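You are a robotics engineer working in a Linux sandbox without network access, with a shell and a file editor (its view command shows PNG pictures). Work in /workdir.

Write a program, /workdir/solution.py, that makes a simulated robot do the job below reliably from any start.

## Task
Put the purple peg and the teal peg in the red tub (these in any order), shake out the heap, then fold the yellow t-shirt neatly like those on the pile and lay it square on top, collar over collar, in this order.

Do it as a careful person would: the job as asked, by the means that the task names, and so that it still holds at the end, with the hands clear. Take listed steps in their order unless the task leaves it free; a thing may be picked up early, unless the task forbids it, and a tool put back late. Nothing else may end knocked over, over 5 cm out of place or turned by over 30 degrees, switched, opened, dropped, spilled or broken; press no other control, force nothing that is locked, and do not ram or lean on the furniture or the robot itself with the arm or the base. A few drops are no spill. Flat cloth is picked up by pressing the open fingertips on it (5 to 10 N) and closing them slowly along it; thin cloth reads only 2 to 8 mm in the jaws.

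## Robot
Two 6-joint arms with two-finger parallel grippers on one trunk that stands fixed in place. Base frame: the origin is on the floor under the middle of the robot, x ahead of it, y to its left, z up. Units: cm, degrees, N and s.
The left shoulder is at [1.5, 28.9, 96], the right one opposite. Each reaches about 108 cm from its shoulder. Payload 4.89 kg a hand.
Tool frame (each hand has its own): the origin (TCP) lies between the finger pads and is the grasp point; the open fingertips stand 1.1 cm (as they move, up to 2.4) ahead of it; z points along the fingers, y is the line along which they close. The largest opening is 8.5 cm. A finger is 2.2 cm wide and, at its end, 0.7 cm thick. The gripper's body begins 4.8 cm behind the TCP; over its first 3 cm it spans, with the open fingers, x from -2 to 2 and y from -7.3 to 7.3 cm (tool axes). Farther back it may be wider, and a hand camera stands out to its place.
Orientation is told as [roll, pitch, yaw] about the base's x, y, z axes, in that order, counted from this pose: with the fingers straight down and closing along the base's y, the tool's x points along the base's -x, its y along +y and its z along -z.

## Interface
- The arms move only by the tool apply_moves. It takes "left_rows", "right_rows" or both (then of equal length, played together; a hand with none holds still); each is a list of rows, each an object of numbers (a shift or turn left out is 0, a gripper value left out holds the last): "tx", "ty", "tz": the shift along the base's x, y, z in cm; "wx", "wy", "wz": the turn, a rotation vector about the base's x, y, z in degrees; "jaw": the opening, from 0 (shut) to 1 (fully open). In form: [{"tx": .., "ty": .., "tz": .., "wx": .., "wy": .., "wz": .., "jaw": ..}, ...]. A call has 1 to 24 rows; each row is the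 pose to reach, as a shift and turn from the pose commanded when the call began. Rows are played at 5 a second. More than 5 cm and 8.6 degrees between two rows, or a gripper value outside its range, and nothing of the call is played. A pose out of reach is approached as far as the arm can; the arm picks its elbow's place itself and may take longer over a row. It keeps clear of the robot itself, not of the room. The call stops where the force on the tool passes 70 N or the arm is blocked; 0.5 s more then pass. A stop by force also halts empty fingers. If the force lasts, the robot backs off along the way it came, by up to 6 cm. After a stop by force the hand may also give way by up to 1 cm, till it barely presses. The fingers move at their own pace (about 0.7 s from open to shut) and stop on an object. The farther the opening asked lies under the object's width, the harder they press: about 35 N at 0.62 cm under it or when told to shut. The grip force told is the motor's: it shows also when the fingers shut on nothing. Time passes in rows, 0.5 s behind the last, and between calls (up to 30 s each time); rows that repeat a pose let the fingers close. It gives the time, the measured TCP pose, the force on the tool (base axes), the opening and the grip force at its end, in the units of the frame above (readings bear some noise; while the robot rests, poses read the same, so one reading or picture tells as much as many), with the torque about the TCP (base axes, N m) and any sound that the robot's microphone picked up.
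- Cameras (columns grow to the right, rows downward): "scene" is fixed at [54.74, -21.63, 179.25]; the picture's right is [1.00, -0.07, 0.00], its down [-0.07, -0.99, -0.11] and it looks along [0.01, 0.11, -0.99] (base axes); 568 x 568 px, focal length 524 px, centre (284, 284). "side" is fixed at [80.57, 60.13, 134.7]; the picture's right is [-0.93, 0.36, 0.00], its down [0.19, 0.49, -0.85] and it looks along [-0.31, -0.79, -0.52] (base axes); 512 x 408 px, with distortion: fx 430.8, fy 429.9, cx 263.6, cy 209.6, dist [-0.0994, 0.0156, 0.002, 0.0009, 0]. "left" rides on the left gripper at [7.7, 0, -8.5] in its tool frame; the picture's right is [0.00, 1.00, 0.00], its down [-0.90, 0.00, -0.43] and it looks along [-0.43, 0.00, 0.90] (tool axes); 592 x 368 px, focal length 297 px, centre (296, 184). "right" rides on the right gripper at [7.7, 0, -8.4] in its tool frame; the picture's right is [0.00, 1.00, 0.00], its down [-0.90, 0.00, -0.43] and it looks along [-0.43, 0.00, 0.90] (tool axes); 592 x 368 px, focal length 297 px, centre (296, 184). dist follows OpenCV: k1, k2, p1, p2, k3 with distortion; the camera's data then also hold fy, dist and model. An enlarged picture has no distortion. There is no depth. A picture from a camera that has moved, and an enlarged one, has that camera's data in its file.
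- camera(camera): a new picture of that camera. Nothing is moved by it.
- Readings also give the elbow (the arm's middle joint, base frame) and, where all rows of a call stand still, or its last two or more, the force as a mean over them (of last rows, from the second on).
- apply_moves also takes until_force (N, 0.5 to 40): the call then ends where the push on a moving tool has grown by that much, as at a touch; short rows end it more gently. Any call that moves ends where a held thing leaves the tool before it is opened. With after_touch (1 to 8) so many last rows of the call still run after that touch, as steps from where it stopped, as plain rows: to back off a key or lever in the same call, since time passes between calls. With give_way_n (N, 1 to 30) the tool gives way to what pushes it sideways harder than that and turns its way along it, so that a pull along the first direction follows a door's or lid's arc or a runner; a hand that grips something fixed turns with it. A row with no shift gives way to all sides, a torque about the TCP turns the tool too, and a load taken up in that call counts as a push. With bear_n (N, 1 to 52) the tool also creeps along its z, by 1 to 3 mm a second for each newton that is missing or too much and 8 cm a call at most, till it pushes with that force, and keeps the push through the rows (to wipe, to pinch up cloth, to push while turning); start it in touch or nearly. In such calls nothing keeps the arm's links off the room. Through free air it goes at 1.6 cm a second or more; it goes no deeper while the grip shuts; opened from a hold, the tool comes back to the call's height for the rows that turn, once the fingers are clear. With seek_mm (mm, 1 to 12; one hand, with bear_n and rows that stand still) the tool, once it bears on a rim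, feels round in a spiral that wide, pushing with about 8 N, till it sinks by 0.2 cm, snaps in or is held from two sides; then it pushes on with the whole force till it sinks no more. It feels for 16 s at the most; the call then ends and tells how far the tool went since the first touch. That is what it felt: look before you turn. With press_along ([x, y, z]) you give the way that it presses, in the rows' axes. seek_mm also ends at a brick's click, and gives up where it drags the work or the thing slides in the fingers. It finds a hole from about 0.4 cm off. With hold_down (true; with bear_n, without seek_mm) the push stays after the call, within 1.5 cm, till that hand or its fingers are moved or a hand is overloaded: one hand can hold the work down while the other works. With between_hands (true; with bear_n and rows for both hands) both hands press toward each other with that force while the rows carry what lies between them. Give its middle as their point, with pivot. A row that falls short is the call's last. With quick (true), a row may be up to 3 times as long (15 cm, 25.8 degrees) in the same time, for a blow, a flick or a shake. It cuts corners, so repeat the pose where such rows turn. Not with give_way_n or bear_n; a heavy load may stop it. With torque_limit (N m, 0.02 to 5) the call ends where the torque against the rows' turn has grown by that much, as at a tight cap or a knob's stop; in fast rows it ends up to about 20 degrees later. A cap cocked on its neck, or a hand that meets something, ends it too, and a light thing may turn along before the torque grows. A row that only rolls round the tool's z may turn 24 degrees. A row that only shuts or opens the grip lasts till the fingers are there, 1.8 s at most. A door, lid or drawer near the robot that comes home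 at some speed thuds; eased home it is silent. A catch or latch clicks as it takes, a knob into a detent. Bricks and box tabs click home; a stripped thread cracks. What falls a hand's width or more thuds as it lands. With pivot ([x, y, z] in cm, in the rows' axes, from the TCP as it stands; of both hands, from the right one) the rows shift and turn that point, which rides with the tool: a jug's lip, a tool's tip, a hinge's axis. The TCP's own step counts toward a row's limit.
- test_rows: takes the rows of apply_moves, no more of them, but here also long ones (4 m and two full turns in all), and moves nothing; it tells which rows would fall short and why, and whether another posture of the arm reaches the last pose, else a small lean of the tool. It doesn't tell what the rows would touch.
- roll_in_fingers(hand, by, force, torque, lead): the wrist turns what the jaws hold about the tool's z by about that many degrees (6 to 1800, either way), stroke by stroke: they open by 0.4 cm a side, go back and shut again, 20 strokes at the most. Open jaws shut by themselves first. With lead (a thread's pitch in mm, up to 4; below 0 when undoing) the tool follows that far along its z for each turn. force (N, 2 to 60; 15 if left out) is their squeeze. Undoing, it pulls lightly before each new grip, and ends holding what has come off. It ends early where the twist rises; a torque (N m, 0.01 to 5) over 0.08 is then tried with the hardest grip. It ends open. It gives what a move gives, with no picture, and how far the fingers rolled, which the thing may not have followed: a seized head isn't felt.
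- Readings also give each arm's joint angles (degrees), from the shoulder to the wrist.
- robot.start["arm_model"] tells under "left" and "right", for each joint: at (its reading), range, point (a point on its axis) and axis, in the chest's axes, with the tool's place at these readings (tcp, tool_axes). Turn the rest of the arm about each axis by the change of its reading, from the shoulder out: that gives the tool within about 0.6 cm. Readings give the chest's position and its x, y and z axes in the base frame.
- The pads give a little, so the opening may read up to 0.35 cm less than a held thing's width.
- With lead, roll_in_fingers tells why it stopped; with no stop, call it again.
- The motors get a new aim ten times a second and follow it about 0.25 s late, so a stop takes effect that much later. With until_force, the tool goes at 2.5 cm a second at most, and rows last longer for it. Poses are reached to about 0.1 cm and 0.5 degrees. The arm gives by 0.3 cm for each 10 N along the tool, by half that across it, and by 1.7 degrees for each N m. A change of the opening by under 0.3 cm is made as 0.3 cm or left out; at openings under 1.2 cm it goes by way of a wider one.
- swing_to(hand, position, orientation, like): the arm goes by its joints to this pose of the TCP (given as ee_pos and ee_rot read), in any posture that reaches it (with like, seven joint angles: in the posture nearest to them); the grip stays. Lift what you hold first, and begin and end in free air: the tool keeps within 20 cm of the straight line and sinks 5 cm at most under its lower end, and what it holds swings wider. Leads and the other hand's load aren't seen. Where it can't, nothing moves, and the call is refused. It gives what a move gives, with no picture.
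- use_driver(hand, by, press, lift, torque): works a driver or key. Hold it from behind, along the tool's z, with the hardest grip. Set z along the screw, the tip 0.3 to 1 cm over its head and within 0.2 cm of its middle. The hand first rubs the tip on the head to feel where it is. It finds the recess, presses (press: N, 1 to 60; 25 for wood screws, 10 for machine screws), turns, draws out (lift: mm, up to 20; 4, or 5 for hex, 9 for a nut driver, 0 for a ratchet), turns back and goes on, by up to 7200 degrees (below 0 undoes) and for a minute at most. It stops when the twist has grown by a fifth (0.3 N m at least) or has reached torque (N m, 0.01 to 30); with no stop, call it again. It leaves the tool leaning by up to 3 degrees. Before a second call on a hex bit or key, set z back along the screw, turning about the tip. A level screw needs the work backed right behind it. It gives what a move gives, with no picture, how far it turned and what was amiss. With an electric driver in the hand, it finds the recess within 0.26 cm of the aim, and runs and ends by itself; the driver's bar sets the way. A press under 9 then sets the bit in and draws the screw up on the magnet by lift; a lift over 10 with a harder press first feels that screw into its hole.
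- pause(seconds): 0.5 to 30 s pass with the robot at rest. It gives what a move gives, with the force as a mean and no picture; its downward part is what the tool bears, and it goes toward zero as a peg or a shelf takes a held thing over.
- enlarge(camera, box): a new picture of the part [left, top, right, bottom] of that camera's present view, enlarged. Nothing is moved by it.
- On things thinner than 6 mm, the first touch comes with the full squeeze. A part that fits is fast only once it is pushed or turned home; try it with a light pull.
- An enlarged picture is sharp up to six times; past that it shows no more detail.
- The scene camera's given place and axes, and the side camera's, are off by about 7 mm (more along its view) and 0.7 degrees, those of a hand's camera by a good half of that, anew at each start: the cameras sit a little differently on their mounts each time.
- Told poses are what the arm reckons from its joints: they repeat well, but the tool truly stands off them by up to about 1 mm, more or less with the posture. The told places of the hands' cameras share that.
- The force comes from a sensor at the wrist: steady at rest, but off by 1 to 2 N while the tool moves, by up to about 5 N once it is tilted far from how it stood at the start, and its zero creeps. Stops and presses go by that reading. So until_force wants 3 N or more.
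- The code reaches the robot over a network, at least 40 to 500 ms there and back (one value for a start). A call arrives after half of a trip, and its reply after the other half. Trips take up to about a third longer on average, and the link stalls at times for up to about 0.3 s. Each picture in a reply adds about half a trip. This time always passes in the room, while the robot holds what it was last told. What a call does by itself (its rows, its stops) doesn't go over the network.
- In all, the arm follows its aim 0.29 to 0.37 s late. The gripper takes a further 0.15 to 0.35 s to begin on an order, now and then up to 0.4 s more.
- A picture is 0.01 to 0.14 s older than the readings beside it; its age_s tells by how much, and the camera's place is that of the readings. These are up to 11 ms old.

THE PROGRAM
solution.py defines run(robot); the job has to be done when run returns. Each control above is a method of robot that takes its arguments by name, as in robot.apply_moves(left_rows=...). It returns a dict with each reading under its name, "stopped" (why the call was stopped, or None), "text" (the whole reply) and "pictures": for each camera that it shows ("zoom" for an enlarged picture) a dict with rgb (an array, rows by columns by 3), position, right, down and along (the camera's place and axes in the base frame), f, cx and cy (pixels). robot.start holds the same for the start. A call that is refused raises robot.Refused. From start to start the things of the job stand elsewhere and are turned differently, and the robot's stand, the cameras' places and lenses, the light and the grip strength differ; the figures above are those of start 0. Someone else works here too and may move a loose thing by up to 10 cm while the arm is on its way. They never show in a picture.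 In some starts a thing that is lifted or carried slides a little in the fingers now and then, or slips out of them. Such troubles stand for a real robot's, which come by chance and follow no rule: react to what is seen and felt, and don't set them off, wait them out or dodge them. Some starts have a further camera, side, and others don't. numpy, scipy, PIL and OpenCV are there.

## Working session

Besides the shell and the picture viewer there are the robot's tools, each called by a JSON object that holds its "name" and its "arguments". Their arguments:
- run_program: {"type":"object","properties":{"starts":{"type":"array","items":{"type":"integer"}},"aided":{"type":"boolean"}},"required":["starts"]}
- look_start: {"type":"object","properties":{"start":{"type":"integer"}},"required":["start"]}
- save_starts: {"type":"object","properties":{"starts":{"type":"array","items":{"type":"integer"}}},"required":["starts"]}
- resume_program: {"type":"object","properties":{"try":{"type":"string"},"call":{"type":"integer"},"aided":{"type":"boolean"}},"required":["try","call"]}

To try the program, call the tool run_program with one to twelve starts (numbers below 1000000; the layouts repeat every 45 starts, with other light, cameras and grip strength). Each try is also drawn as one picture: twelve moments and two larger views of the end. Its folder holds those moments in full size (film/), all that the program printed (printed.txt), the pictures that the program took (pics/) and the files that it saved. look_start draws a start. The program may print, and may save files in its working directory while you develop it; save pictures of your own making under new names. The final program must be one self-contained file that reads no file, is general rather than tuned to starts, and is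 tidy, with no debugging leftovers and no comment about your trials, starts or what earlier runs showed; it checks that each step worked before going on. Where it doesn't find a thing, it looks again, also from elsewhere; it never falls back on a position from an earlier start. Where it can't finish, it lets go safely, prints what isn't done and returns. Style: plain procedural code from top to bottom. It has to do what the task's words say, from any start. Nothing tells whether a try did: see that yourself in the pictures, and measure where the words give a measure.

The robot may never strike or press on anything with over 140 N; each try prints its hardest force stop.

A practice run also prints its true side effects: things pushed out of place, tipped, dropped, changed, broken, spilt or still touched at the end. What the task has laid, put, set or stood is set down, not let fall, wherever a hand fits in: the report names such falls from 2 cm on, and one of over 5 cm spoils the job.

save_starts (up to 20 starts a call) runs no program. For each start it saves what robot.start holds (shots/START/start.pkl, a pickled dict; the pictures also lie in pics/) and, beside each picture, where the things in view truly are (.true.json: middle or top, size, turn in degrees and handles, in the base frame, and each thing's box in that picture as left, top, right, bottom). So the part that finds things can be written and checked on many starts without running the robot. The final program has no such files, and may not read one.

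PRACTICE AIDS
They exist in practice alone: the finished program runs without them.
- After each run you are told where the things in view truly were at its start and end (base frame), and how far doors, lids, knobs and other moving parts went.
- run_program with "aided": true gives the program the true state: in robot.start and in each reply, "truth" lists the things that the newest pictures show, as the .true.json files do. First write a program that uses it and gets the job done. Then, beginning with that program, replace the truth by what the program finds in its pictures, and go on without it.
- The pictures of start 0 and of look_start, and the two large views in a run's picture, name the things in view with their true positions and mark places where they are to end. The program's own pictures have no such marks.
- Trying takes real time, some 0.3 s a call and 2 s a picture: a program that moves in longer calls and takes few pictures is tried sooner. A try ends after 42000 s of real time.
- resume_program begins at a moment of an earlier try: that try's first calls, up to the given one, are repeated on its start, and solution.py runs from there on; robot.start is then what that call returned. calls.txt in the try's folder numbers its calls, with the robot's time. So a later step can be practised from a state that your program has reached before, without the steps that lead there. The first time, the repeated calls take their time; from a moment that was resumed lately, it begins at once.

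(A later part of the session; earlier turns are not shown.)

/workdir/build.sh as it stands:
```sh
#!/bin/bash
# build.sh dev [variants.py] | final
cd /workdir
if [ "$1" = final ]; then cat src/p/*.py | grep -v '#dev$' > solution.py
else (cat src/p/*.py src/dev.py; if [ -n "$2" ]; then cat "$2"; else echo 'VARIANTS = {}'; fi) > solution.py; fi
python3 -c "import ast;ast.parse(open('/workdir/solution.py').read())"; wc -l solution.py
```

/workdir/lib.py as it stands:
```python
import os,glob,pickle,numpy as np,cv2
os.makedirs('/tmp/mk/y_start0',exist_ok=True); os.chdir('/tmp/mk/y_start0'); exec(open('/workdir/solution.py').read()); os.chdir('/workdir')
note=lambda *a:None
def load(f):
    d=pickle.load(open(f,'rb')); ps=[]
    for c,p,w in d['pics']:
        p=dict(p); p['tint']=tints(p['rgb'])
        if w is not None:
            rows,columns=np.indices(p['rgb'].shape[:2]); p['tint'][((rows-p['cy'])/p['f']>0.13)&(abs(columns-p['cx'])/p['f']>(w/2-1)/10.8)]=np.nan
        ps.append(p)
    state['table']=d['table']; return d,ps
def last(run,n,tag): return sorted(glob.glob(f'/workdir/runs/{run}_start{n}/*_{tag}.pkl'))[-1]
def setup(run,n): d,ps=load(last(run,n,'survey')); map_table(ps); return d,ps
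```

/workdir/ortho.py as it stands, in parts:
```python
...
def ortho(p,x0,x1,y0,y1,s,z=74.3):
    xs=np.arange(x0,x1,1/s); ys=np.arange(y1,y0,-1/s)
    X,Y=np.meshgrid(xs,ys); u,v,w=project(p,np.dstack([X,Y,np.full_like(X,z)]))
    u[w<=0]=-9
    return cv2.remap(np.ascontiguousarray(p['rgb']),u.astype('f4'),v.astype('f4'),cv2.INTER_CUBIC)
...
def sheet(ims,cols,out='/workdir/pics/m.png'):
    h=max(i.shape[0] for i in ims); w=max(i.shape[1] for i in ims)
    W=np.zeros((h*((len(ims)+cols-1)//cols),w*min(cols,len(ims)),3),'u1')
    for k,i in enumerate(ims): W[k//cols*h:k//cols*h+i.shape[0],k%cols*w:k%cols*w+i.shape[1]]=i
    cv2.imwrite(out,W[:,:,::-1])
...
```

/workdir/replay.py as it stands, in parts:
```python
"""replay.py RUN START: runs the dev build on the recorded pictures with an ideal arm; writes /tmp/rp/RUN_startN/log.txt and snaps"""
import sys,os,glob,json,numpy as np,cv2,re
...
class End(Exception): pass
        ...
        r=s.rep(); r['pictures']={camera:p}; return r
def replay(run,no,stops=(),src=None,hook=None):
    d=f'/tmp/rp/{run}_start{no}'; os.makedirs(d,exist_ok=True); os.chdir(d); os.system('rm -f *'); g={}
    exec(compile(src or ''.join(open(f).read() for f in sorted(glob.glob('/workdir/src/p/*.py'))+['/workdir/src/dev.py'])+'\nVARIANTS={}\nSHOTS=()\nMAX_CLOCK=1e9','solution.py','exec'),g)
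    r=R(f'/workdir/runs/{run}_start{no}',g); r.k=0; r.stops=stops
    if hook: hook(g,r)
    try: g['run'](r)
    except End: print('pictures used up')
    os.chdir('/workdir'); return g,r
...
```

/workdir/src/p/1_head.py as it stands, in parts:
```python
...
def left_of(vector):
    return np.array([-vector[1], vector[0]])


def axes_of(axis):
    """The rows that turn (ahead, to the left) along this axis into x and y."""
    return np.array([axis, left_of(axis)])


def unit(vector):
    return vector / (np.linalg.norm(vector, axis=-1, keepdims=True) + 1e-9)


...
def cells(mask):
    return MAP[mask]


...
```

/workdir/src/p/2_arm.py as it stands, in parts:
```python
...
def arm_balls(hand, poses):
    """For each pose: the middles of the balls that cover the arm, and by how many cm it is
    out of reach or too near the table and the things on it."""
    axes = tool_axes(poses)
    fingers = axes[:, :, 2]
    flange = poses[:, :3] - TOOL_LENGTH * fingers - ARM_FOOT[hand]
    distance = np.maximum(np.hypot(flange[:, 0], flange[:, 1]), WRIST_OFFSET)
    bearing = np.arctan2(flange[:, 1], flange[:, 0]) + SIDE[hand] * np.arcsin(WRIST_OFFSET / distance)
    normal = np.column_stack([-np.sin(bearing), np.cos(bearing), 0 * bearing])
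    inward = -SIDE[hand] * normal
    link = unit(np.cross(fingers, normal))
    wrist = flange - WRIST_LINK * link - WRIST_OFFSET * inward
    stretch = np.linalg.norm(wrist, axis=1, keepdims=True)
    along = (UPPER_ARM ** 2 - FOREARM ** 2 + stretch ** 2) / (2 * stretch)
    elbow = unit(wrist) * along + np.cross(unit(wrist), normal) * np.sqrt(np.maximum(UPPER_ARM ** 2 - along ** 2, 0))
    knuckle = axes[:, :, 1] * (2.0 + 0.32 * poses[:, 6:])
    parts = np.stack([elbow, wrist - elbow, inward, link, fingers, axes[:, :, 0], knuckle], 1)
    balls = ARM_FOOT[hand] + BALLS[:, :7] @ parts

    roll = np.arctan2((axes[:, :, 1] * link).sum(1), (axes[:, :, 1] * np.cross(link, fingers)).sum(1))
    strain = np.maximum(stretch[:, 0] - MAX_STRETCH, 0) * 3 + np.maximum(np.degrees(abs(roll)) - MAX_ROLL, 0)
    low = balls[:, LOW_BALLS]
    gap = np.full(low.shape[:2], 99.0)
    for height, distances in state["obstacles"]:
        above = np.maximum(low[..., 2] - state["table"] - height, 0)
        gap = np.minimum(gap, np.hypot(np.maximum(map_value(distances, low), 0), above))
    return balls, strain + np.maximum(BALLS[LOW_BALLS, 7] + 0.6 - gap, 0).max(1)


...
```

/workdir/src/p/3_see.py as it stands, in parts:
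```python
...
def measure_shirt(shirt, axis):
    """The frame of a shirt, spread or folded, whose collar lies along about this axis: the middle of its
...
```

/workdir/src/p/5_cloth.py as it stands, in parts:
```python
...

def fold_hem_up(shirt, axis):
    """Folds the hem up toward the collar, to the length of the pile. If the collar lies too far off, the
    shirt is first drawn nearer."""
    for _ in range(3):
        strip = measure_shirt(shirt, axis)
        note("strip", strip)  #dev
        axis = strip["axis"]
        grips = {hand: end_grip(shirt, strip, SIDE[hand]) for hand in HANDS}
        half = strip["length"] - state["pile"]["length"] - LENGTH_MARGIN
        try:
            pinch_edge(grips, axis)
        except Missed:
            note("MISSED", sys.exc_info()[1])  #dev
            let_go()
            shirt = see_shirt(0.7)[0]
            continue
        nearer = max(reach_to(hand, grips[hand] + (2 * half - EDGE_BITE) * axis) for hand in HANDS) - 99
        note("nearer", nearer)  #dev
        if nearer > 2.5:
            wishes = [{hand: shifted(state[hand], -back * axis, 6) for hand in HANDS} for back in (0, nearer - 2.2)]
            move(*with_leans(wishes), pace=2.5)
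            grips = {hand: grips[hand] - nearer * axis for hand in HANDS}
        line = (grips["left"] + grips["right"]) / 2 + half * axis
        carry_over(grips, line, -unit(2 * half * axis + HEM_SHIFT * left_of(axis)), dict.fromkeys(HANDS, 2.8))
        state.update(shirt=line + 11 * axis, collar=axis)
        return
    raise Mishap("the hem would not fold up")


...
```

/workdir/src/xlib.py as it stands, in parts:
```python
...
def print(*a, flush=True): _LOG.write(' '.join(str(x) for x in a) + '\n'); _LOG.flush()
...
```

View /workdir/pics/m.png

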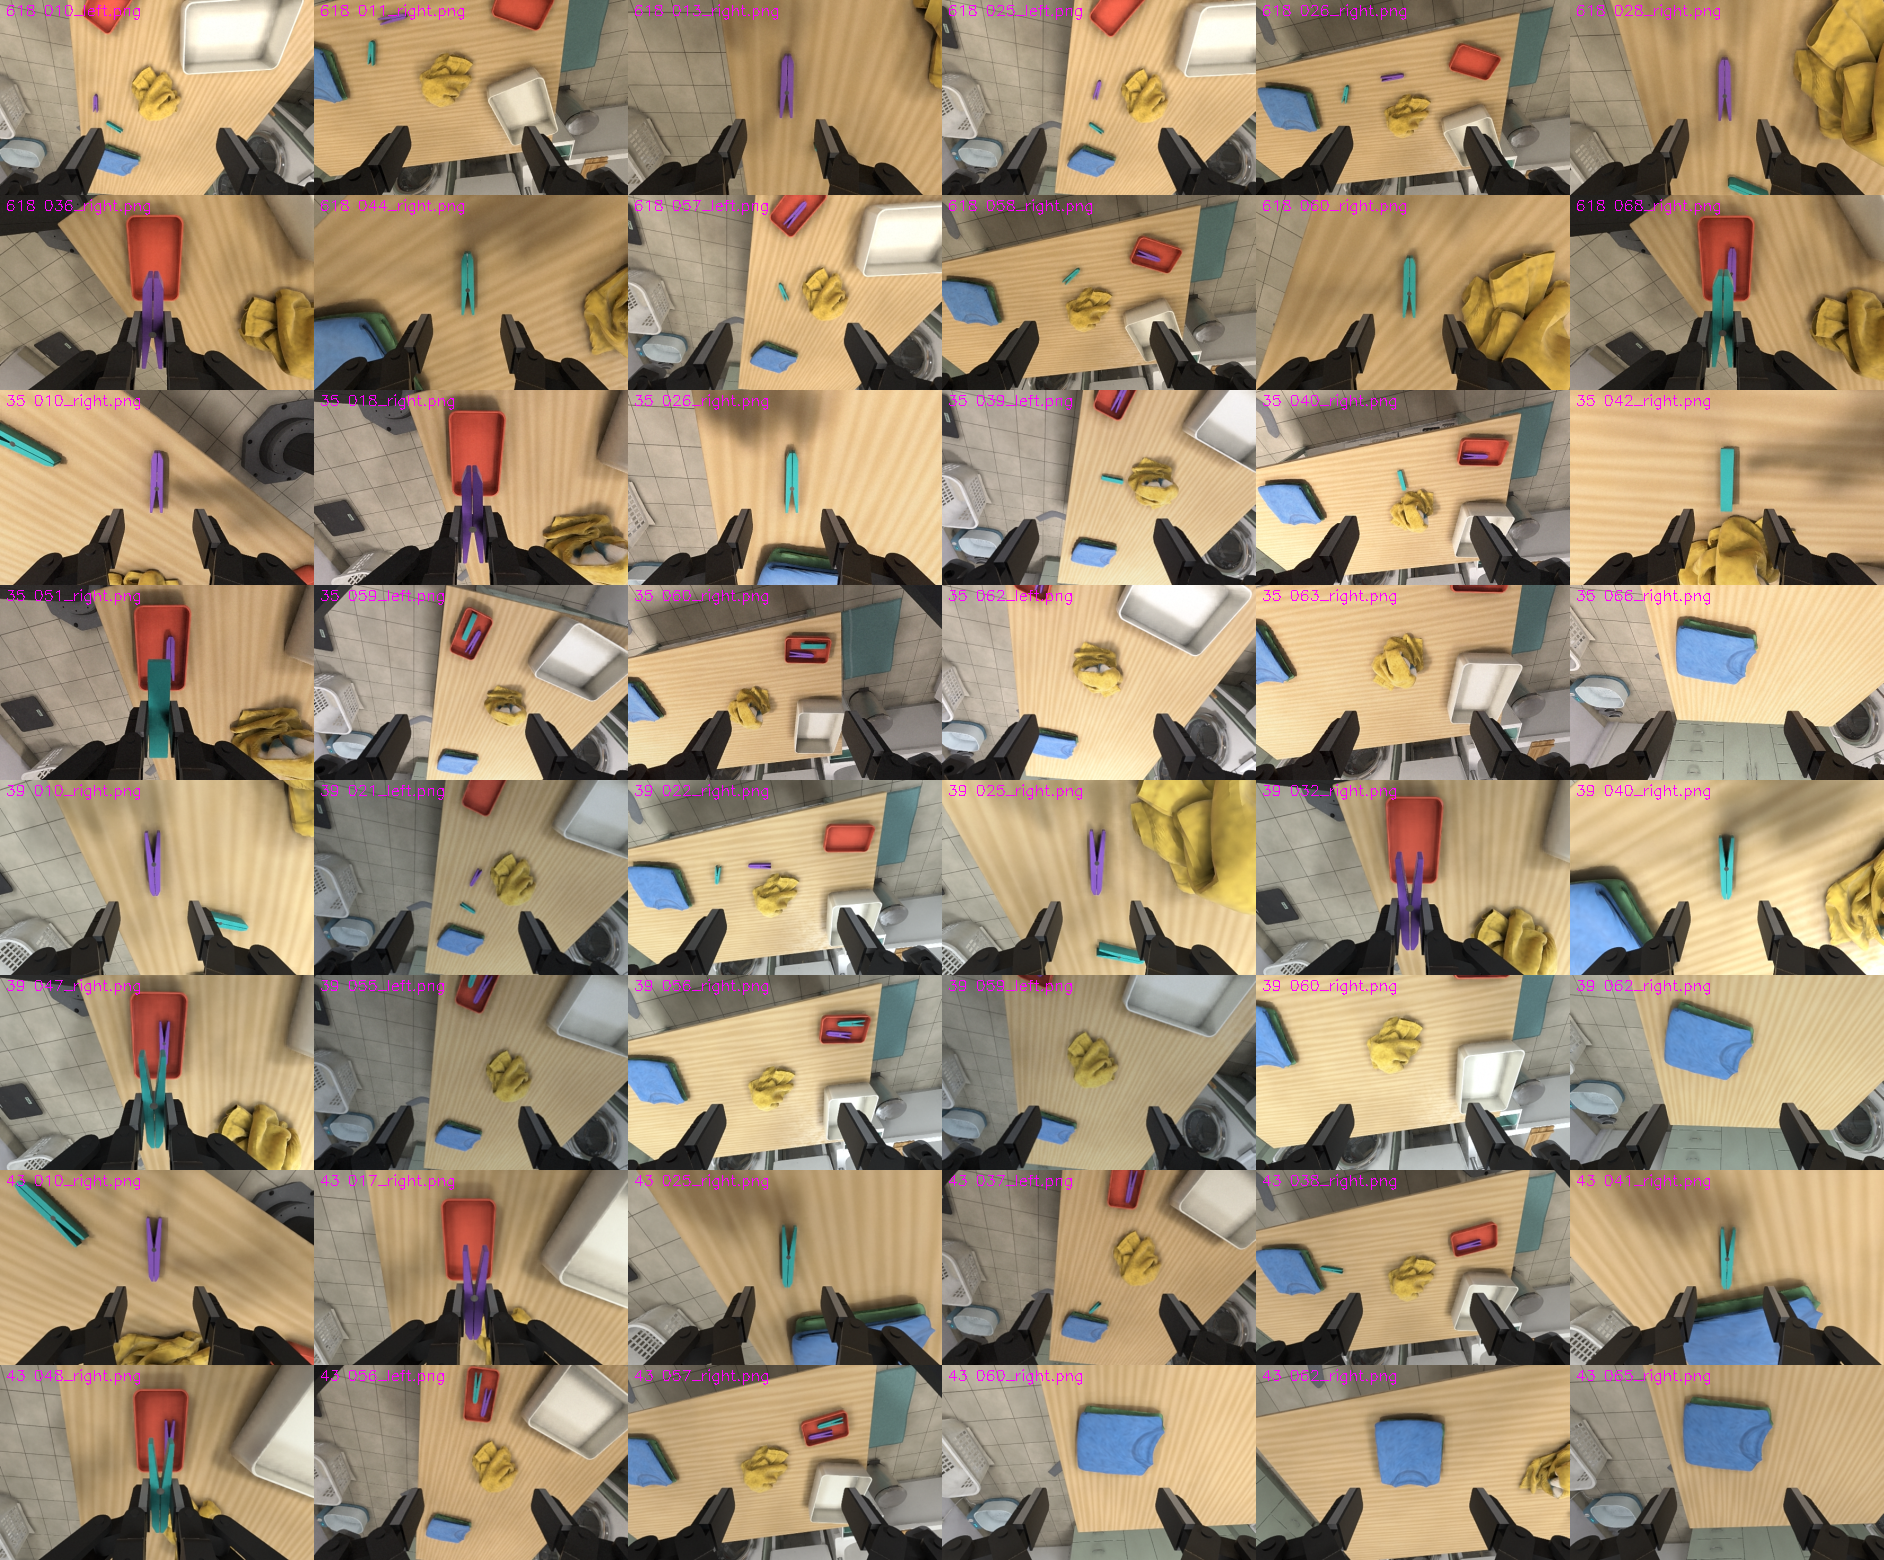

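```bash
cd /workdir && python3 - <<'EOF'
import re
s=open('replay.py').read()
s=s.replace("""    if hook: hook(g,r)""","""    if int(no) in SKIP.get(run,{}):
        def skip(pictures):
            k=SKIP[run][int(no)]; cams=[int(c[0]) for c in r.calls if c[3]=='camera']
            while cams[r.k]<=k: r.pics.pop(0); r.k+=1
            r.n=k
        g['put_pegs_in_tub']=skip
    if hook: hook(g,r)""").replace("def replay(","SKIP={'023':{618:61,35:46,39:45,43:45}}\ndef replay(")
open('replay.py','w').write(s)
EOF
(python3 replay.py 023 618; python3 replay.py 023 35) & (python3 replay.py 023 39; python3 replay.py 023 43); wait
for s in 618 596 35 37 39 40 41 42 43 44; do echo "=== $s"; grep -v "^  \. \|   call\|   camera\|^pegs\|^purple\|^teal\|^tub\|^table\|^variant\|collar detail\|^pile {\|^ends\|^swing\|^side .* {} \|^print\|^area\|^hem \|^flip\|^END" /tmp/rp/023_start$s/log.txt | cut -c1-200; done > /tmp/all023.txt; grep -n "===\|^frame\|^strip\|^bundle\|^laid\|^error\|^BEND\|^misfit\|^site\|^DRAG\|^drawn\|^inset" /tmp/all023.txt | cut -d: -f2- | cut -c1-170; for r in runs/01[3-9]_* runs/02[0-2]_*; do echo -n "$r "; grep -m1 "brief<feel.*study\|^pile felt" -B1 $r/log.txt | head -1 | grep -o "clk [0-9.]* real [0-9]*" | tr '\n' ' '; grep -o "clk [0-9.]* real [0-9]*" $r/log.txt | tail -1; done | awk 'NR%6==0'
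```

```text
=== 618
site 1.08 [ 76. -20.] 90
site 0.3493 [63. -5.] 0
frame {origin:[62.4 -4.1] axis:<-1.9> width:30.84 length:43.06 middle:[83.9 -4.8] area:1330}
strip {origin:[62.2 -3.8] axis:<-1.4> width:15.95 length:42.68 middle:[83.5 -4.3] area:697.1}
bundle {origin:[79.2 -4.2] axis:<-1.8> width:17.68 length:21.16 middle:[89.8 -4.5] area:360.2}
site 0.549 [ 82. -13.] 125
bundle {origin:[ 83.7 -13.8] axis:<131.1> width:18.97 length:23.14 middle:[76.1 -5.1] area:421.6}
inset 2.3
DRAG [114.8 -44.   88.5 -10.5  57.9   8.9   0. ] error -11.19 miss 15.51 swerve -3.993
BEND wanted -3.993 swerve -1.5 askew 2.493 wide 5.207 more 2
laid {origin:[ 99.6 -49.4] axis:<40.7> width:19.32 length:22.44 middle:[108.2 -42.1] area:396.4}
drawn 0 0 -2
error [ 1.   1.  13.8] [-1 3.8 -1.14] 9.5 3.466
laid {origin:[ 97.  -49.4] axis:<30.9> width:19.02 length:23.1 middle:[106.9 -43.5] area:398}
error [-1.2  0.7  4. ] None 2.589 1.589
misfit 1.401 [-12.8  -9.6  10.3  11. ]
=== 596
site 0.7321 [ 74. -19.] 90
site 0.2919 [63.  1.] 0
frame {origin:[61.6  1.7] axis:<-2.3> width:31.63 length:43.45 middle:[83.3  0.8] area:1424}
strip {origin:[61.3  1.9] axis:<-0.1> width:15.15 length:43 middle:[82.8  1.9] area:680.9}
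bundle {origin:[79.2  1.6] axis:<-0.0> width:16.79 length:21 middle:[89.8  1.6] area:345}
site 0.2194 [88.  1.] 125
bundle {origin:[89.6  0.6] axis:<134.5> width:17.3 length:22.78 middle:[81.6  8.8] area:386}
inset 2.3
DRAG [113.9 -27.7  88.4  -4.1  56.8  10.8   0. ] error -10.61 miss 16.29 swerve -4.441
BEND wanted -4.441 swerve -1.5 askew 2.941 wide 4.215 more 0.8604
laid {origin:[103.9 -39.9] axis:<59.3> width:17.49 length:20.99 middle:[109.3 -30.9] area:355}
drawn 0 0 -2
error [ 0.4  1.4 21.2] [1 1.2 5.14] 20.21 9.848
laid {origin:[ 98.9 -36.8] axis:<40.7> width:17.82 length:20.76 middle:[106.7 -30.1] area:364.9}
error [-1.3  3.3  2.7] None 13.22 12.22
misfit 3.655 [-12.   -5.9   9.3  12.6]
=== 35
site 0.3431 [ 72. -21.] 90
site 0.3598 [60. -3.] 0
frame {origin:[59.5 -4.2] axis:<0.3> width:31.87 length:42.24 middle:[80.6 -4. ] area:1380}
strip {origin:[58.7 -4.4] axis:<2.9> width:14.47 length:42.88 middle:[80.1 -3.3] area:648.3}
bundle {origin:[78.9 -3.5] axis:<2.2> width:15.88 length:21.21 middle:[89.5 -3.1] area:339.5}
site 0.1505 [84. -6.] 125
bundle {origin:[85.3 -6.6] axis:<128.9> width:16.11 length:23.82 middle:[77.8  2.7] area:372}
inset 2.3
DRAG [114.8 -40.4  88.5  -5.2  57.   10.5   0. ] error -17.63 miss 2.624 swerve 2.615
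BEND wanted 2.615 swerve 2.615 askew 0 wide 4.669 more 1.497
laid {origin:[ 97.3 -47.1] axis:<36.2> width:15.63 length:20.8 middle:[105.7 -40.9] area:317.8}
drawn 0 0 -4
error [ 0.4 -0.2 -2.8] None 0.5233 -0.4767
misfit 1.606 [-10.2  -8.4  11.    7.9]
=== 37
site 0.9782 [ 74. -24.] 86
site 0.3692 [61. -9.] 0
frame {origin:[60.9 -9.2] axis:<-1.3> width:32.53 length:43.42 middle:[82.6 -9.7] area:1457}
strip {origin:[60.7 -8.2] axis:<-1.6> width:14.52 length:43.18 middle:[82.3 -8.8] area:648.9}
bundle {origin:[76.2 -8.7] axis:<-2.3> width:15.43 length:21.69 middle:[87.1 -9.1] area:336.4}
site 0.2562 [84. -7.] 125
bundle {origin:[84.7 -7.5] axis:<123.3> width:16.79 length:24.32 middle:[78.   2.7] area:402.1}
inset 2.3
DRAG [114.8 -40.7  88.5  -5.3  57.   10.5   0. ] error -15.8 miss 8.038 swerve 0.06231
BEND wanted 0.06231 swerve 0.06231 askew 0 wide 5.021 more 1.99
laid {origin:[ 98.5 -48.6] axis:<36.3> width:17.08 length:21.94 middle:[107.3 -42.1] area:366.2}
drawn 0 0 0
error [ 0.2  0.2 -0.5] None 0.09954 -0.9005
misfit 0.5578 [-11.   -9.1  11.4   9.5]
=== 39
site 0.179 [ 72. -21.] 90
site 0.07332 [55. -3.] 0
frame {origin:[55.2 -3.5] axis:<0.7> width:30.76 length:41.33 middle:[75.9 -3.2] area:1313}
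strip {origin:[53.  -3.7] axis:<0.7> width:15.43 length:42.98 middle:[74.5 -3.4] area:681.2}
bundle {origin:[76.5 -3.5] axis:<0.1> width:16.72 length:20.24 middle:[86.6 -3.5] area:327.1}
site 0.02041 [81. -8.] 125
bundle {origin:[82.  -8.8] axis:<125.2> width:17.27 length:20.62 middle:[76.1 -0.4] area:342.3}
inset 2.3
DRAG [107.3 -41.7  88.6 -27.4  29.7   3.3   0. ] error -24.27 miss 1.577 swerve 4.719
BEND wanted 4.719 swerve 4.719 askew 0 wide 1.544 more 0
laid {origin:[ 91.2 -47.7] axis:<34.7> width:17.16 length:21.47 middle:[100.1 -41.6] area:357.4}
drawn 0 0 0
error [1.1 0.4 2.1] [-1 2 -0.1] 1.429 0.1591
laid {origin:[ 90.3 -48. ] axis:<29.8> width:17.36 length:21.28 middle:[ 99.6 -42.7] area:360.4}
error [-0.1 -0.5 -2.8] None 0.551 -0.449
misfit 1.177 [-10.9  -9.2  10.7   8.3]
=== 40
site 0.3514 [ 72. -22.] 90
site 0.3221 [59. -9.] 0
frame {origin:[58.  -8.6] axis:<-2.0> width:30.82 length:43.15 middle:[79.6 -9.4] area:1404}
strip {origin:[57.7 -9. ] axis:<-0.8> width:15.6 length:43.18 middle:[79.3 -9.3] area:692.7}
bundle {origin:[76.7 -8.9] axis:<-1.1> width:17.01 length:21.33 middle:[87.4 -9.1] area:357.7}
site 0.2172 [ 81. -12.] 125
bundle {origin:[ 82.1 -12.8] axis:<123.7> width:17.72 length:23.36 middle:[75.6 -3. ] area:403.2}
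inset 2.3
DRAG [109.4 -42.8  88.6  -9.8  32.8   9.1   0. ] error -10.91 miss 1.146 swerve 1.46
BEND wanted 1.46 swerve 1.46 askew 0 wide 3.178 more 0
laid {origin:[ 96.9 -58.1] axis:<56.3> width:17.77 length:22.75 middle:[103.3 -48.7] area:396.3}
drawn 0 0 0
error [-0.2 -0.2  2.1] None 0.2526 -0.7474
misfit 0.5147 [-11.6  -9.4  11.2   9. ]
=== 41
site 0.1654 [ 72. -21.] 90
site 0.1769 [57. -5.] 0
frame {origin:[55.6 -6.5] axis:<2.9> width:30.77 length:43.63 middle:[77.4 -5.4] area:1404}
strip {origin:[55.3 -7.1] axis:<5.8> width:15.06 length:43.75 middle:[77.1 -4.9] area:683}
bundle {origin:[78.5 -4. ] axis:<1.9> width:17.56 length:20.51 middle:[88.8 -3.6] area:354.9}
site 0.0926 [82. -9.] 125
bundle {origin:[82.7 -9.5] axis:<128.1> width:18.27 length:20.92 middle:[76.3 -1.3] area:368.4}
inset 2.3
DRAG [110.5 -44.3  88.6 -21.4  39.3   5.3   0. ] error -22.69 miss 1.056 swerve 4.514
BEND wanted 4.514 swerve 4.514 askew 0 wide 2.685 more 0
laid {origin:[ 94.1 -49.3] axis:<30.3> width:18.29 length:21.18 middle:[103.3 -43.9] area:370.1}
drawn 0 0 0
error [ 1.3 -0.3 -2.6] [1 2.4 -0.22] 2.046 0.2474
laid {origin:[ 93.2 -50.1] axis:<34.4> width:18.8 length:21.63 middle:[102.2 -44. ] area:377.9}
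error [0.4 0.4 1.4] None 0.3326 -0.6674
misfit 0.9302 [-10.4  -9.7  11.1  10.4]
=== 42
site 0.3042 [ 72. -22.] 90
site 0.3314 [ 57. -12.] 0
frame {origin:[ 56.  -11.7] axis:<4.3> width:31.31 length:42.76 middle:[ 77.3 -10.1] area:1419}
strip {origin:[ 55.8 -11.4] axis:<6.2> width:14.83 length:42.52 middle:[76.9 -9.1] area:667.4}
bundle {origin:[77.7 -8.9] axis:<5.8> width:17.19 length:20.63 middle:[88.  -7.9] area:345.4}
site 0.1471 [ 79. -16.] 125
bundle {origin:[ 78.3 -16.7] axis:<129.5> width:17.39 length:22.15 middle:[71.3 -8.1] area:371.1}
inset 2.3
DRAG [103.3 -44.5  88.7  -8.7  17.6   9.4   0. ] error -4.945 miss 1.202 swerve -0.09166
BEND wanted -0.09166 swerve -0.09166 askew 0 wide 4.506 more 0.008373
laid {origin:[ 90.6 -57.2] axis:<55.6> width:16.93 length:20.3 middle:[ 96.3 -48.8] area:333}
drawn 0 0 0
error [-0.3  0.2  2.5] None 0.3556 -0.6444
misfit 1.21 [-10.6  -8.9  10.    9.4]
=== 43
site 0.2478 [ 71. -23.] 90
site 0.3176 [ 56. -12.] 0
frame {origin:[ 55.3 -10.7] axis:<-1.7> width:30.58 length:42.82 middle:[ 76.7 -11.3] area:1390}
strip {origin:[55.2 -9.4] axis:<0.1> width:14.79 length:42.75 middle:[76.6 -9.4] area:668.8}
bundle {origin:[77.3 -9.5] axis:<1.0> width:17.01 length:20.79 middle:[87.7 -9.3] area:347.3}
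site 0.0125 [ 76. -16.] 125
bundle {origin:[ 76.6 -16.7] axis:<128.1> width:17.25 length:22.54 middle:[69.6 -7.9] area:383.9}
inset 2.3
DRAG [101.3 -50.3  88.7 -22.8  19.4   4.9   0. ] error -11.71 miss 1.533 swerve 1.516
BEND wanted 1.516 swerve 1.516 askew 0 wide 3.69 more 0
laid {origin:[ 84.9 -56.3] axis:<35.0> width:17.14 length:21.75 middle:[ 93.8 -50.1] area:366.4}
drawn 0 0 -2
error [-0.1 -0.3 -2.9] None 0.4268 -0.5732
misfit 0.4101 [-11.2  -9.6  11.    9. ]
=== 44
site 0.9233 [ 75. -22.] 90
site 1.089 [ 60. -17.] 0
frame {origin:[ 61.  -18.4] axis:<-0.4> width:31.98 length:41.29 middle:[ 81.6 -18.5] area:1349}
strip {origin:[ 60.3 -17.9] axis:<0.3> width:14.25 length:41.49 middle:[ 81.  -17.8] area:628.3}
bundle {origin:[ 73.5 -17.5] axis:<0.3> width:16.23 length:21.03 middle:[ 84.  -17.5] area:340.9}
site 0.7739 [ 81. -16.] 125
bundle {origin:[ 82.4 -16.7] axis:<125.8> width:16.34 length:22.92 middle:[75.7 -7.4] area:369.2}
inset 2.3
DRAG [114.2 -53.7  88.5 -12.4  58.2   8.3   0. ] error -23.29 miss 3.863 swerve 3.589
BEND wanted 3.589 swerve 3.589 askew 0 wide 2.31 more 0
laid {origin:[ 99.8 -61.7] axis:<39.0> width:16.59 length:21.19 middle:[108.  -55.1] area:337.4}
drawn 0 0 -2
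error [ 1.  -0.8 -5.5] [1 2.6 -0.78] 2.744 0.4172
laid {origin:[ 99.1 -63.3] axis:<45.8> width:16.73 length:21.67 middle:[106.7 -55.6] area:355.4}
error [-0.5  0.5  1.3] None 0.5924 -0.4076
misfit 1.11 [-11.3  -8.6  10.2   9.5]
runs/013_start141 clk 262.9 real 7806
runs/013_start152 clk 273.4 real 7846
runs/014_start189 clk 283.3 real 8910
runs/014_start199 clk 264.8 real 9001
runs/015_start230 clk 277.6 real 6963
runs/015_start25 clk 282.1 real 7313
runs/016_start281 clk 302.3 real 7270
runs/016_start295 clk 287.4 real 6753
runs/017_start318 clk 560.2 real 10590
runs/017_start337 clk 384.6 real 8723
runs/018_start373 clk 307.4 real 6714
runs/018_start389 clk 282.8 real 6783
runs/019_start416 clk 403.2 real 8298
runs/019_start434 clk 278.4 real 5607
runs/020_start453 clk 310.3 real 6667
runs/020_start479 clk 304.8 real 6785
runs/021_start520 clk 366.2 real 7239
runs/021_start529 clk 354.9 real 7356
runs/022_start553 clk 383.7 real 7686
runs/022_start574 clk 397.8 real 7656
```

```bash
cd /workdir && cat > /tmp/st.py <<'EOF'
import sys,glob,pickle,numpy as np,cv2
sys.path.insert(0,'/workdir')
from ortho import sheet,ortho
ims=[]
for n in sys.argv[2:]:
    fs=[f for f in sorted(glob.glob(f'/tmp/rp/{sys.argv[1]}_start{n}/*.pkl')) if f.split('_')[-1][:-4] in('lay2','side','bundle')][-5:]
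    for f in fs:
        d=pickle.load(open(f,'rb')); m=np.unpackbits(d['mask']).reshape(480,600); c=np.argwhere(m).mean(0)*.25+[20,-85]
        im=ortho(d['pics'][-1][1],c[0]-26,c[0]+26,c[1]-24,c[1]+24,7,75).copy(); cv2.putText(im,f[8:],(3,12),0,.4,(255,0,255)); ims.append(im)
sheet(ims,5)
EOF
python3 /tmp/st.py 023 41 35 618 42; sed -n '/=== 41/,/=== 42/p' /tmp/all023.txt; grep -A12 "^strip" /tmp/rp/023_start41/log.txt | grep -v "   call" | cut -c1-200
```

```text
=== 41
pile felt {origin:[ 92.2 -50.1] axis:<30.8> width:17.23 length:20.92 middle:[101.8 -44.3] area:351.1 height:4.078}
site 0.1654 [ 72. -21.] 90
site 0.1769 [57. -5.] 0
frame {origin:[55.6 -6.5] axis:<2.9> width:30.77 length:43.63 middle:[77.4 -5.4] area:1404}
widths [29.8 30.5 30.8 30.6 30.8 31.  31.1]
side left {left:[89.8 15.3] right:[57.7  7.8]} [55.2  0.9] <96.6>
excess 0 -0.01753
side right {left:[ 58.7 -21.3] right:[ 88.9 -27.9]} [ 56.  -13.2] <-87.4>
excess 0 0.5112
strip {origin:[55.3 -7.1] axis:<5.8> width:15.06 length:43.75 middle:[77.1 -4.9] area:683}
nearer 0.473
bundle {origin:[78.5 -4. ] axis:<1.9> width:17.56 length:20.51 middle:[88.8 -3.6] area:354.9}
tuck left 1.598
tuck right 1.356
site 0.0926 [82. -9.] 125
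bundle {origin:[82.7 -9.5] axis:<128.1> width:18.27 length:20.92 middle:[76.3 -1.3] area:368.4}
inset 2.3
path miss 1.056 slant 43.54 34.95 reach 108.3
drag [-7.7 -6.4] [ 97.6 -55.1] held [86.8 -3.5 74.7 38.1 25.2 19.7  0. ] stop [110.5 -44.3] -59.52 -96.1 16.87
DRAG [110.5 -44.3  88.6 -21.4  39.3   5.3   0. ] error -22.69 miss 1.056 swerve 4.514
BEND wanted 4.514 swerve 4.514 askew 0 wide 2.685 more 0
laid {origin:[ 94.1 -49.3] axis:<30.3> width:18.29 length:21.18 middle:[103.3 -43.9] area:370.1}
drawn 0 0 0
error [ 1.3 -0.3 -2.6] [1 2.4 -0.22] 2.046 0.2474
TUG 1 [ 2.4 -0.2] [ 94.1 -42.   78.4 -59.7   0.    0.    0. ] [ 92.1 -43.4  79.7 -59.7   0.    0.    0. ]
laid {origin:[ 93.2 -50.1] axis:<34.4> width:18.8 length:21.63 middle:[102.2 -44. ] area:377.9}
error [0.4 0.4 1.4] None 0.3326 -0.6674
misfit 0.9302 [-10.4  -9.7  11.1  10.4]
=== 42
strip {origin:[55.3 -7.1] axis:<5.8> width:15.06 length:43.75 middle:[77.1 -4.9] area:683}
  . brief<travel n11  clk 184.6 real 41 | [ 55.8  -2.3  76.4 -84.2   1.2 -11.9] F[0 0 0] w4.20 | [ 56.3 -12.2  76.2  95.8  -0.    0. ] F[0 0 0] w4.20  
  . brief<pinch n3 {until_force:28} clk 186.2 real 41 | [ 55.8  -2.3  74.  -84.2   1.2 -11.9] F[0 0 0] w4.20 | [ 56.3 -12.2  73.8  95.8  -0.    0. ] F[0 0 0] w4.20  
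  . brief<pinch n5  clk 189.1 real 41 | [ 57.3  -2.1  74.2 -84.2   1.2 -11.9] F[0 0 0] w0.40 | [ 57.8 -12.   74.   95.8  -0.    0. ] F[0 0 0] w0.40  
nearer 0.473
  . brief<carry_over n22  clk 194.4 real 41 | [ 95.8   2.7  76.8 -84.2  13.1 -11.5] F[0 0 0] w0.40 | [97.7 -7.1 76.8 95.8 13.1 13.5] F[0 0 0] w0.40  
  . brief<release n1  clk 196.2 real 41 | [ 95.8   2.7  76.8 -84.2  13.1 -11.5] F[0 0 0] w3.00 | [97.7 -7.1 76.8 95.8 13.1 13.5] F[0 0 0] w3.00  
```

View /workdir/pics/m.png

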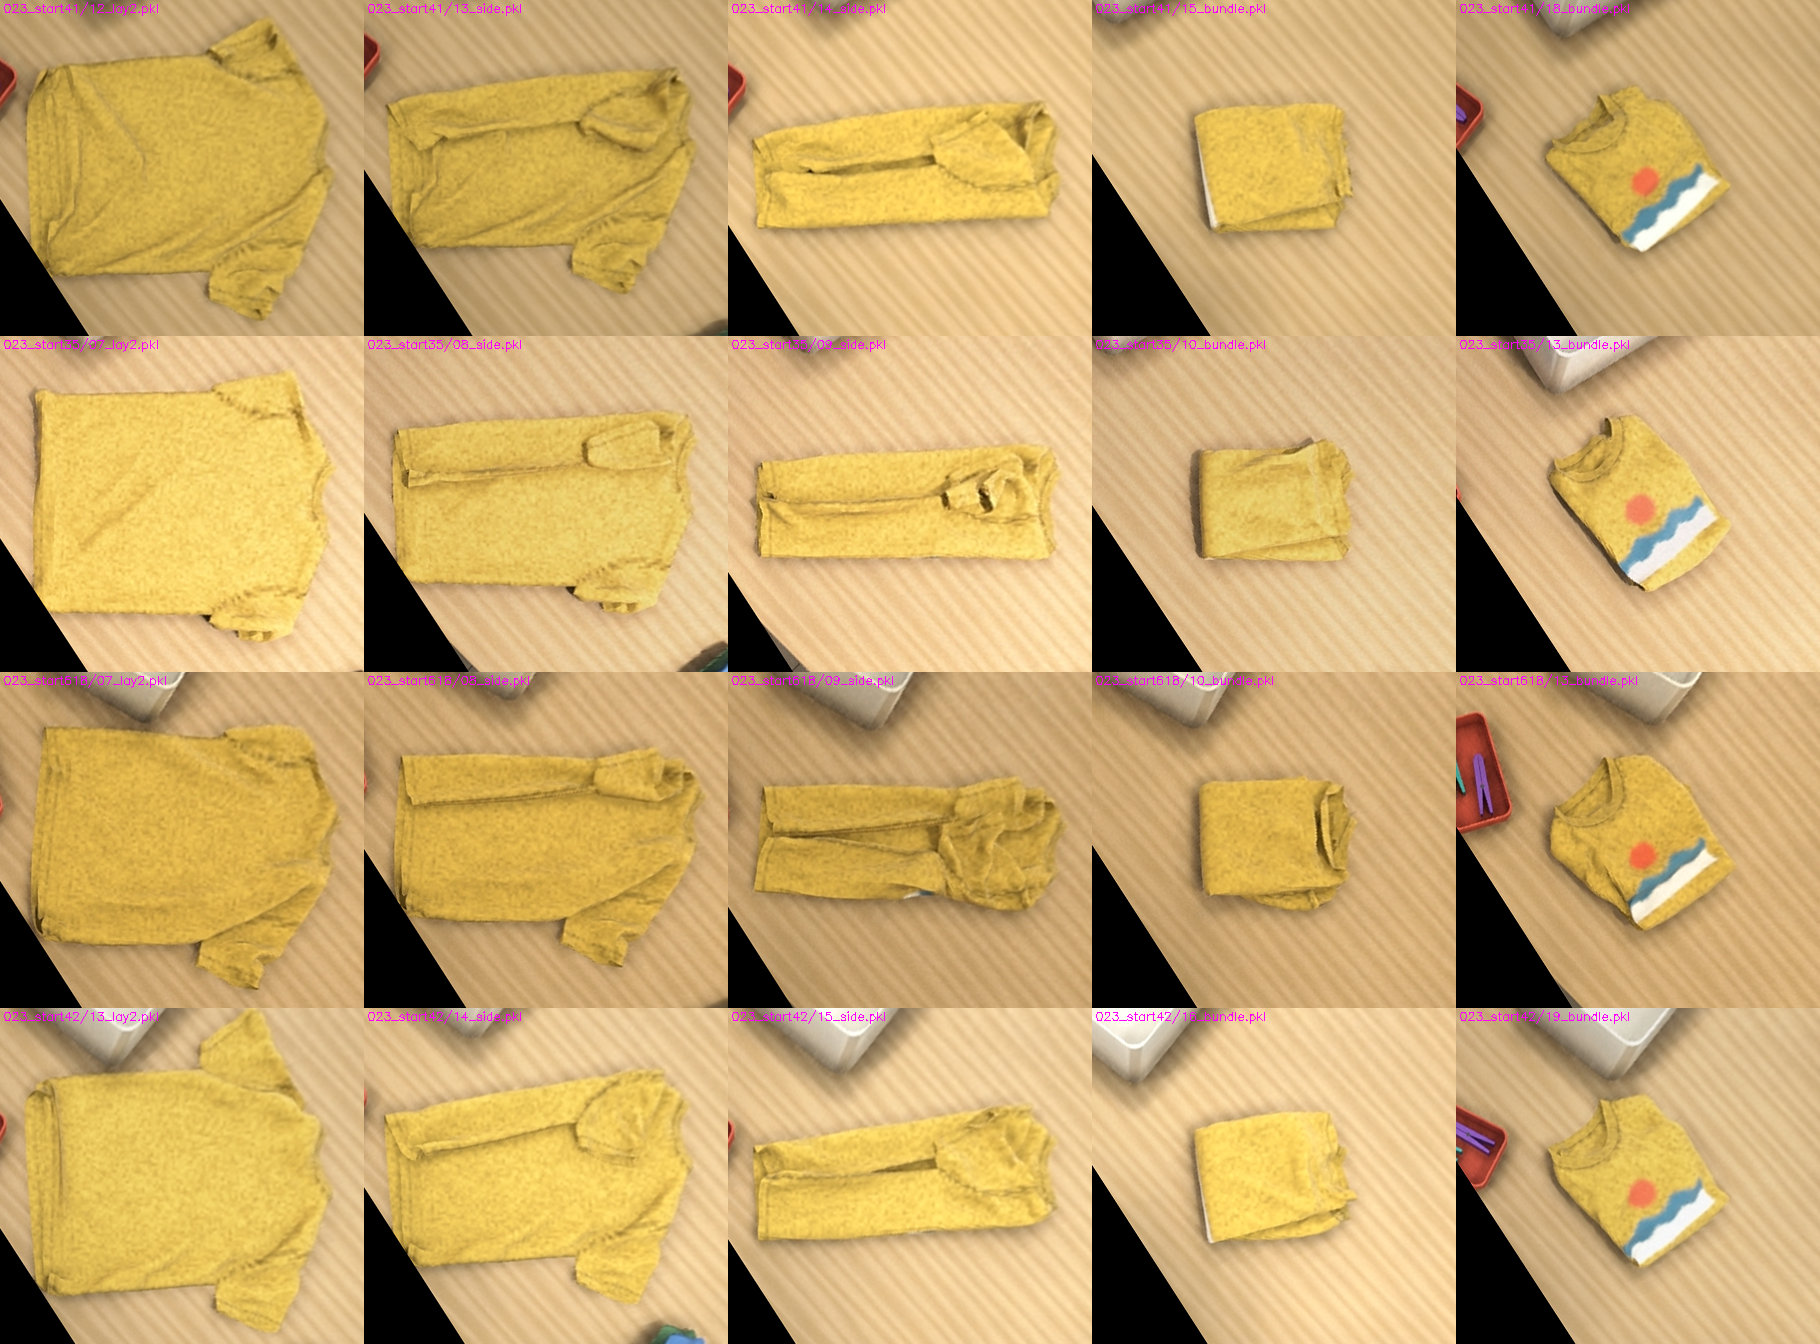

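```bash
cd /workdir && ./build.sh dev >/dev/null && cat > /tmp/neck.py <<'EOF'
exec(open('/workdir/lib.py').read())
rows=[]
for dname in sorted(glob.glob('/workdir/runs/01[7-9]_start*')+glob.glob('/workdir/runs/02[0-2]_start*')):
    run,n=dname.split('/')[-1].split('_start')
    L=sorted(glob.glob(dname+'/*_laid.pkl')); F=sorted(glob.glob(dname+'/*_lay2.pkl'))
    if not L or not F: continue
    d=pickle.load(open(F[-1],'rb')); t=(d['truth'] or {}).get('yellow t-shirt')
    if not t: continue
    m=np.unpackbits(d['mask']).reshape(480,600)>0; fr=measure_shirt(m,np.array([1.,0])); A=axes_of(fr['axis']); P=(cells(m)-fr['origin'])@A.T
    nk=A@(np.array(t['neck'][:2])-fr['origin'])
    top=P[:,0].max(); f=[P[P[:,0]>top-k,1].mean() for k in (2,3,4.5,6)]
    up=P[P[:,0]>22]; f.append((up[:,1].max()+up[:,1].min())/2); f.append(up[:,1].mean())
    B=sorted(glob.glob(dname+'/*_bundle.pkl')); out=[]
    for b,flip in ((B[0],1),(B[-1],-1),(L[-1],-1)):
        e=pickle.load(open(b,'rb')); t2=e['truth'].get('yellow t-shirt')
        if not t2: out+=[np.nan]*2; continue
        m2=np.unpackbits(e['mask']).reshape(480,600)>0; c=cells(m2); ax0=unit(np.array(t2['neck'][:2])-c.mean(0)); f2=measure_shirt(m2,ax0); l=left_of(f2['axis']); q=c@l; mid=(np.percentile(q,1)+np.percentile(q,99))/2
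        out+=[flip*(np.array(t2['neck'][:2])@l-mid),flip*(np.mean(t2['own_corners'][:2],0)[:2]@l-mid)]
    rows.append([int(run),int(n),nk[1],*f,*out])
R=np.array(rows); R=R[np.isfinite(R).all(1)]; np.save('/tmp/neck.npy',R); np.set_printoptions(precision=2,suppress=True,linewidth=200)
print(len(R)); print('cols: neckflat top2 top3 top4.5 top6 sleevemid upmean | folded neck,hem | flipped neck,hem | laid neck,hem')
for r in sorted(set(R[:,0])): print(r,R[R[:,0]==r][:,2:].mean(0),R[R[:,0]==r][:,[2,13,14]].std(0))
Z=R.copy()
for r in set(R[:,0]): Z[R[:,0]==r]-=Z[R[:,0]==r].mean(0)
print(np.corrcoef(Z[:,2:].T)[[0,7,11,12]]); print(Z[:,2:].std(0))
EOF
python3 /tmp/neck.py; ./build.sh final
```

```text
66
cols: neckflat top2 top3 top4.5 top6 sleevemid upmean | folded neck,hem | flipped neck,hem | laid neck,hem
17.0 [ 0.13  0.41  0.45  0.3   0.26  0.6   0.17 -0.89  0.47 -1.49  0.46 -0.58 -0.1 ] [0.88 1.38 2.85]
18.0 [ 0.77  0.82  0.71  0.5   0.43  0.53  0.25  0.39  0.47  0.89 -0.35  1.76 -1.02] [0.36 0.76 1.52]
19.0 [ 0.65  0.79  0.6   0.43  0.36  0.08  0.03 -1.16  2.1  -1.07  1.38 -0.28  0.53] [0.57 1.36 0.91]
20.0 [ 0.81  0.86  0.58  0.14  0.06  0.27  0.06 -0.97  2.11 -0.42  1.02  0.1   0.36] [0.5  1.35 1.33]
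21.0 [ 0.77  0.62  0.5   0.34  0.32 -0.14 -0.13 -0.28  1.86 -0.27  1.19 -0.57  0.93] [0.61 1.23 0.99]
22.0 [ 0.7   0.82  0.62  0.36  0.2  -0.05 -0.13 -0.29  2.7  -0.48  1.89 -0.35  0.98] [0.49 1.02 1.64]
[[ 1.   -0.07 -0.13 -0.22 -0.37  0.01 -0.07  0.53 -0.17  0.41 -0.15  0.37 -0.2 ]
 [ 0.53 -0.02 -0.1  -0.2  -0.28  0.26  0.25  1.   -0.15  0.72 -0.15  0.49 -0.23]
 [ 0.37  0.05 -0.05 -0.15 -0.18  0.47  0.45  0.49 -0.35  0.87 -0.29  1.   -0.23]
 [-0.2  -0.04  0.1   0.11  0.07 -0.13 -0.13 -0.23  0.5  -0.28  0.91 -0.23  1.  ]]
[0.6  0.68 0.6  0.58 0.56 0.85 0.48 1.08 1.1  1.22 1.42 1.21 1.7 ]
1467 solution.py
```

```bash
cd /workdir && cat > /tmp/tubmap.py <<'EOF'
import sys; sys.path.insert(0,'/workdir')
from replay import *
from ortho import sheet
ims=[]
for no,tub in ((38,(45.3,0.3,152)),(44,(49,-4.7,167)),(39,(43.1,5.4,123))):
    class Stop(Exception): pass
    keepd={}
    def hook(g,r):
        def fh(shirt,axis):
            keepd['shirt']=shirt; raise End()
        g['fold_hem_up']=fh
    g,r=replay('023',no,hook=hook); st=g['state']
    im=np.dstack([np.clip(st['room']*20+128,0,255).astype('u1')]*3); im[st['room']<0,2]=0; im[keepd['shirt']]=(230,200,0)
    for h,d in st['obstacles']:
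        if h==3.2: im[(d<=0)]=(255,120,120)
    im=cv2.resize(im,None,fx=3,fy=3,interpolation=cv2.INTER_NEAREST)
    e=g['heading'](tub[2]); f=g['left_of'](e); P=np.array([np.array(tub[:2])+7.5*e*i+4.5*f*j for i,j in((1,1),(-1,1),(-1,-1),(1,-1))])
    cv2.polylines(im,[(((P-[20,-85])/.25+.5)*3)[:,::-1].astype('i4')],True,(0,0,255),1)
    ims.append(np.ascontiguousarray(np.rot90(im[int((32-20)*12):int((75-20)*12),int((-25+85)*12):int((22+85)*12)],2))); print([h for h,d in st['obstacles']])
sheet(ims,3)
EOF
python3 /tmp/tubmap.py
```

```text
pictures used up
[0.0, 3.2, 4.5, 9.0]
pictures used up
[0.0, 3.2, 4.5, 9.0]
pictures used up
[0.0, 3.2, 4.5, 9.0]
```

View /workdir/pics/m.png

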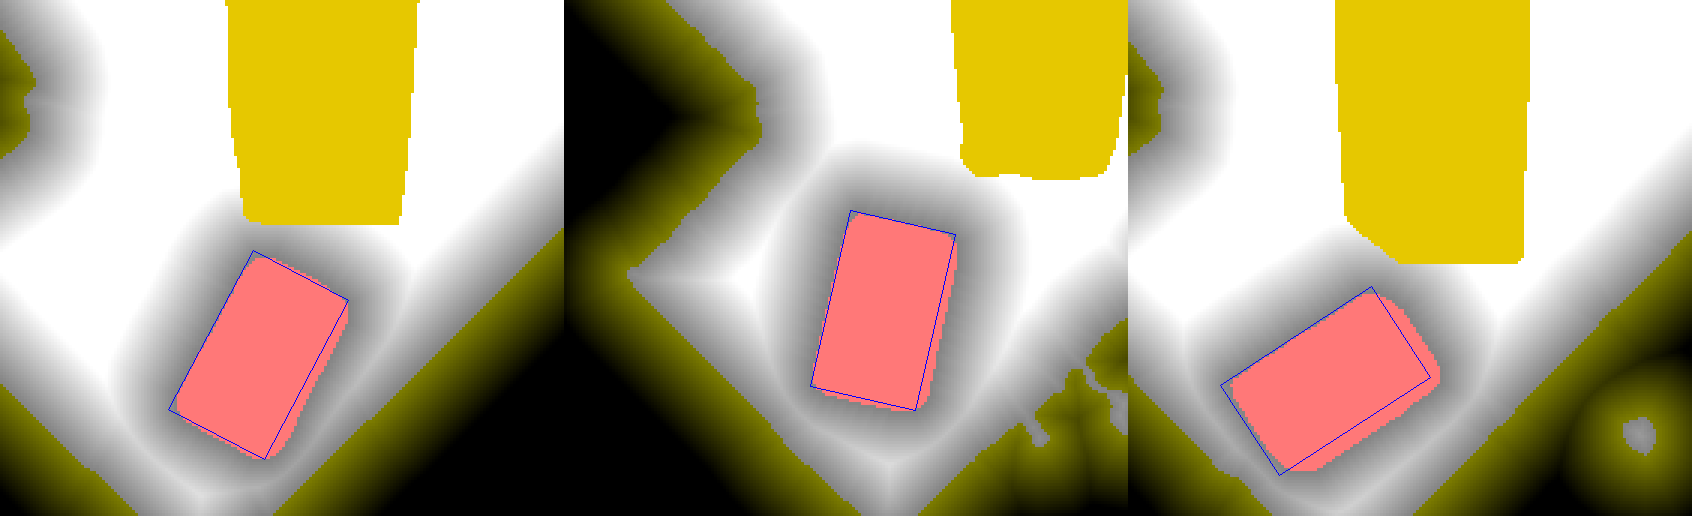

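```bash
cd /workdir && cat > /tmp/neck2.py <<'EOF'
import glob,pickle,numpy as np
exec(''.join(l for f in sorted(glob.glob('/workdir/src/p/*.py')) for l in open(f) if not l.rstrip().endswith('#dev')))
fin={618:1.5,596:1.0,35:-.35,37:-.3,39:-.8,40:-.8,41:3.35,42:.95,43:.85,44:-.25}; X=[]
for n,y in fin.items():
    d=pickle.load(open(sorted(glob.glob(f'/tmp/rp/023_start{n}/*_lay2.pkl'))[-1],'rb')); m=np.unpackbits(d['mask']).reshape(480,600)>0
    fr=measure_shirt(m,np.array([1.,0])); P=(cells(m)-fr['origin'])@axes_of(fr['axis']).T; up=P[P[:,0]>22]
    X.append([(up[:,1].max()+up[:,1].min())/2,up[:,1].mean(),-y]); print(n,np.round(X[-1],2))
X=np.array(X); print(np.corrcoef(X.T)[2].round(2))
R=np.load('/tmp/neck.npy'); R=R[R[:,0]>=19]; A=np.vstack([R[:,[7,8,13]],X]); print(len(A),np.corrcoef(A.T)[2].round(2),A.mean(0).round(2),A.std(0).round(2))
for k in (0,1): p=np.polyfit(A[:,k],A[:,2],1); print(p.round(2),(A[:,2]-np.polyval(p,A[:,k])).std().round(2))
print(A[abs(A[:,2])>1.9].round(1))
EOF
python3 /tmp/neck2.py
```

```text
618 [-2.15 -0.75 -1.5 ]
596 [-1.01 -0.56 -1.  ]
35 [-0.54 -0.26  0.35]
37 [0.98 0.59 0.3 ]
39 [-2.14 -1.09  0.8 ]
40 [0.61 0.06 0.8 ]
41 [-1.45 -0.81 -3.35]
42 [ 0.32 -0.11 -0.95]
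43 [ 0.16 -0.09 -0.85]
44 [0.72 0.31 0.25]
[0.39 0.41 1.  ]
53 [0.52 0.51 1.  ] [-0.05 -0.08 -0.31] [1.03 0.55 1.27]
[ 0.64 -0.28] 1.09
[ 1.17 -0.21] 1.09
[[-2.1 -1.2 -2.3]
 [ 1.4  0.6 -2. ]
 [ 2.3  1.1  3. ]
 [-0.8 -0.5 -2. ]
 [-1.1 -0.6 -3.3]
 [-1.5 -0.8 -3.4]]
```

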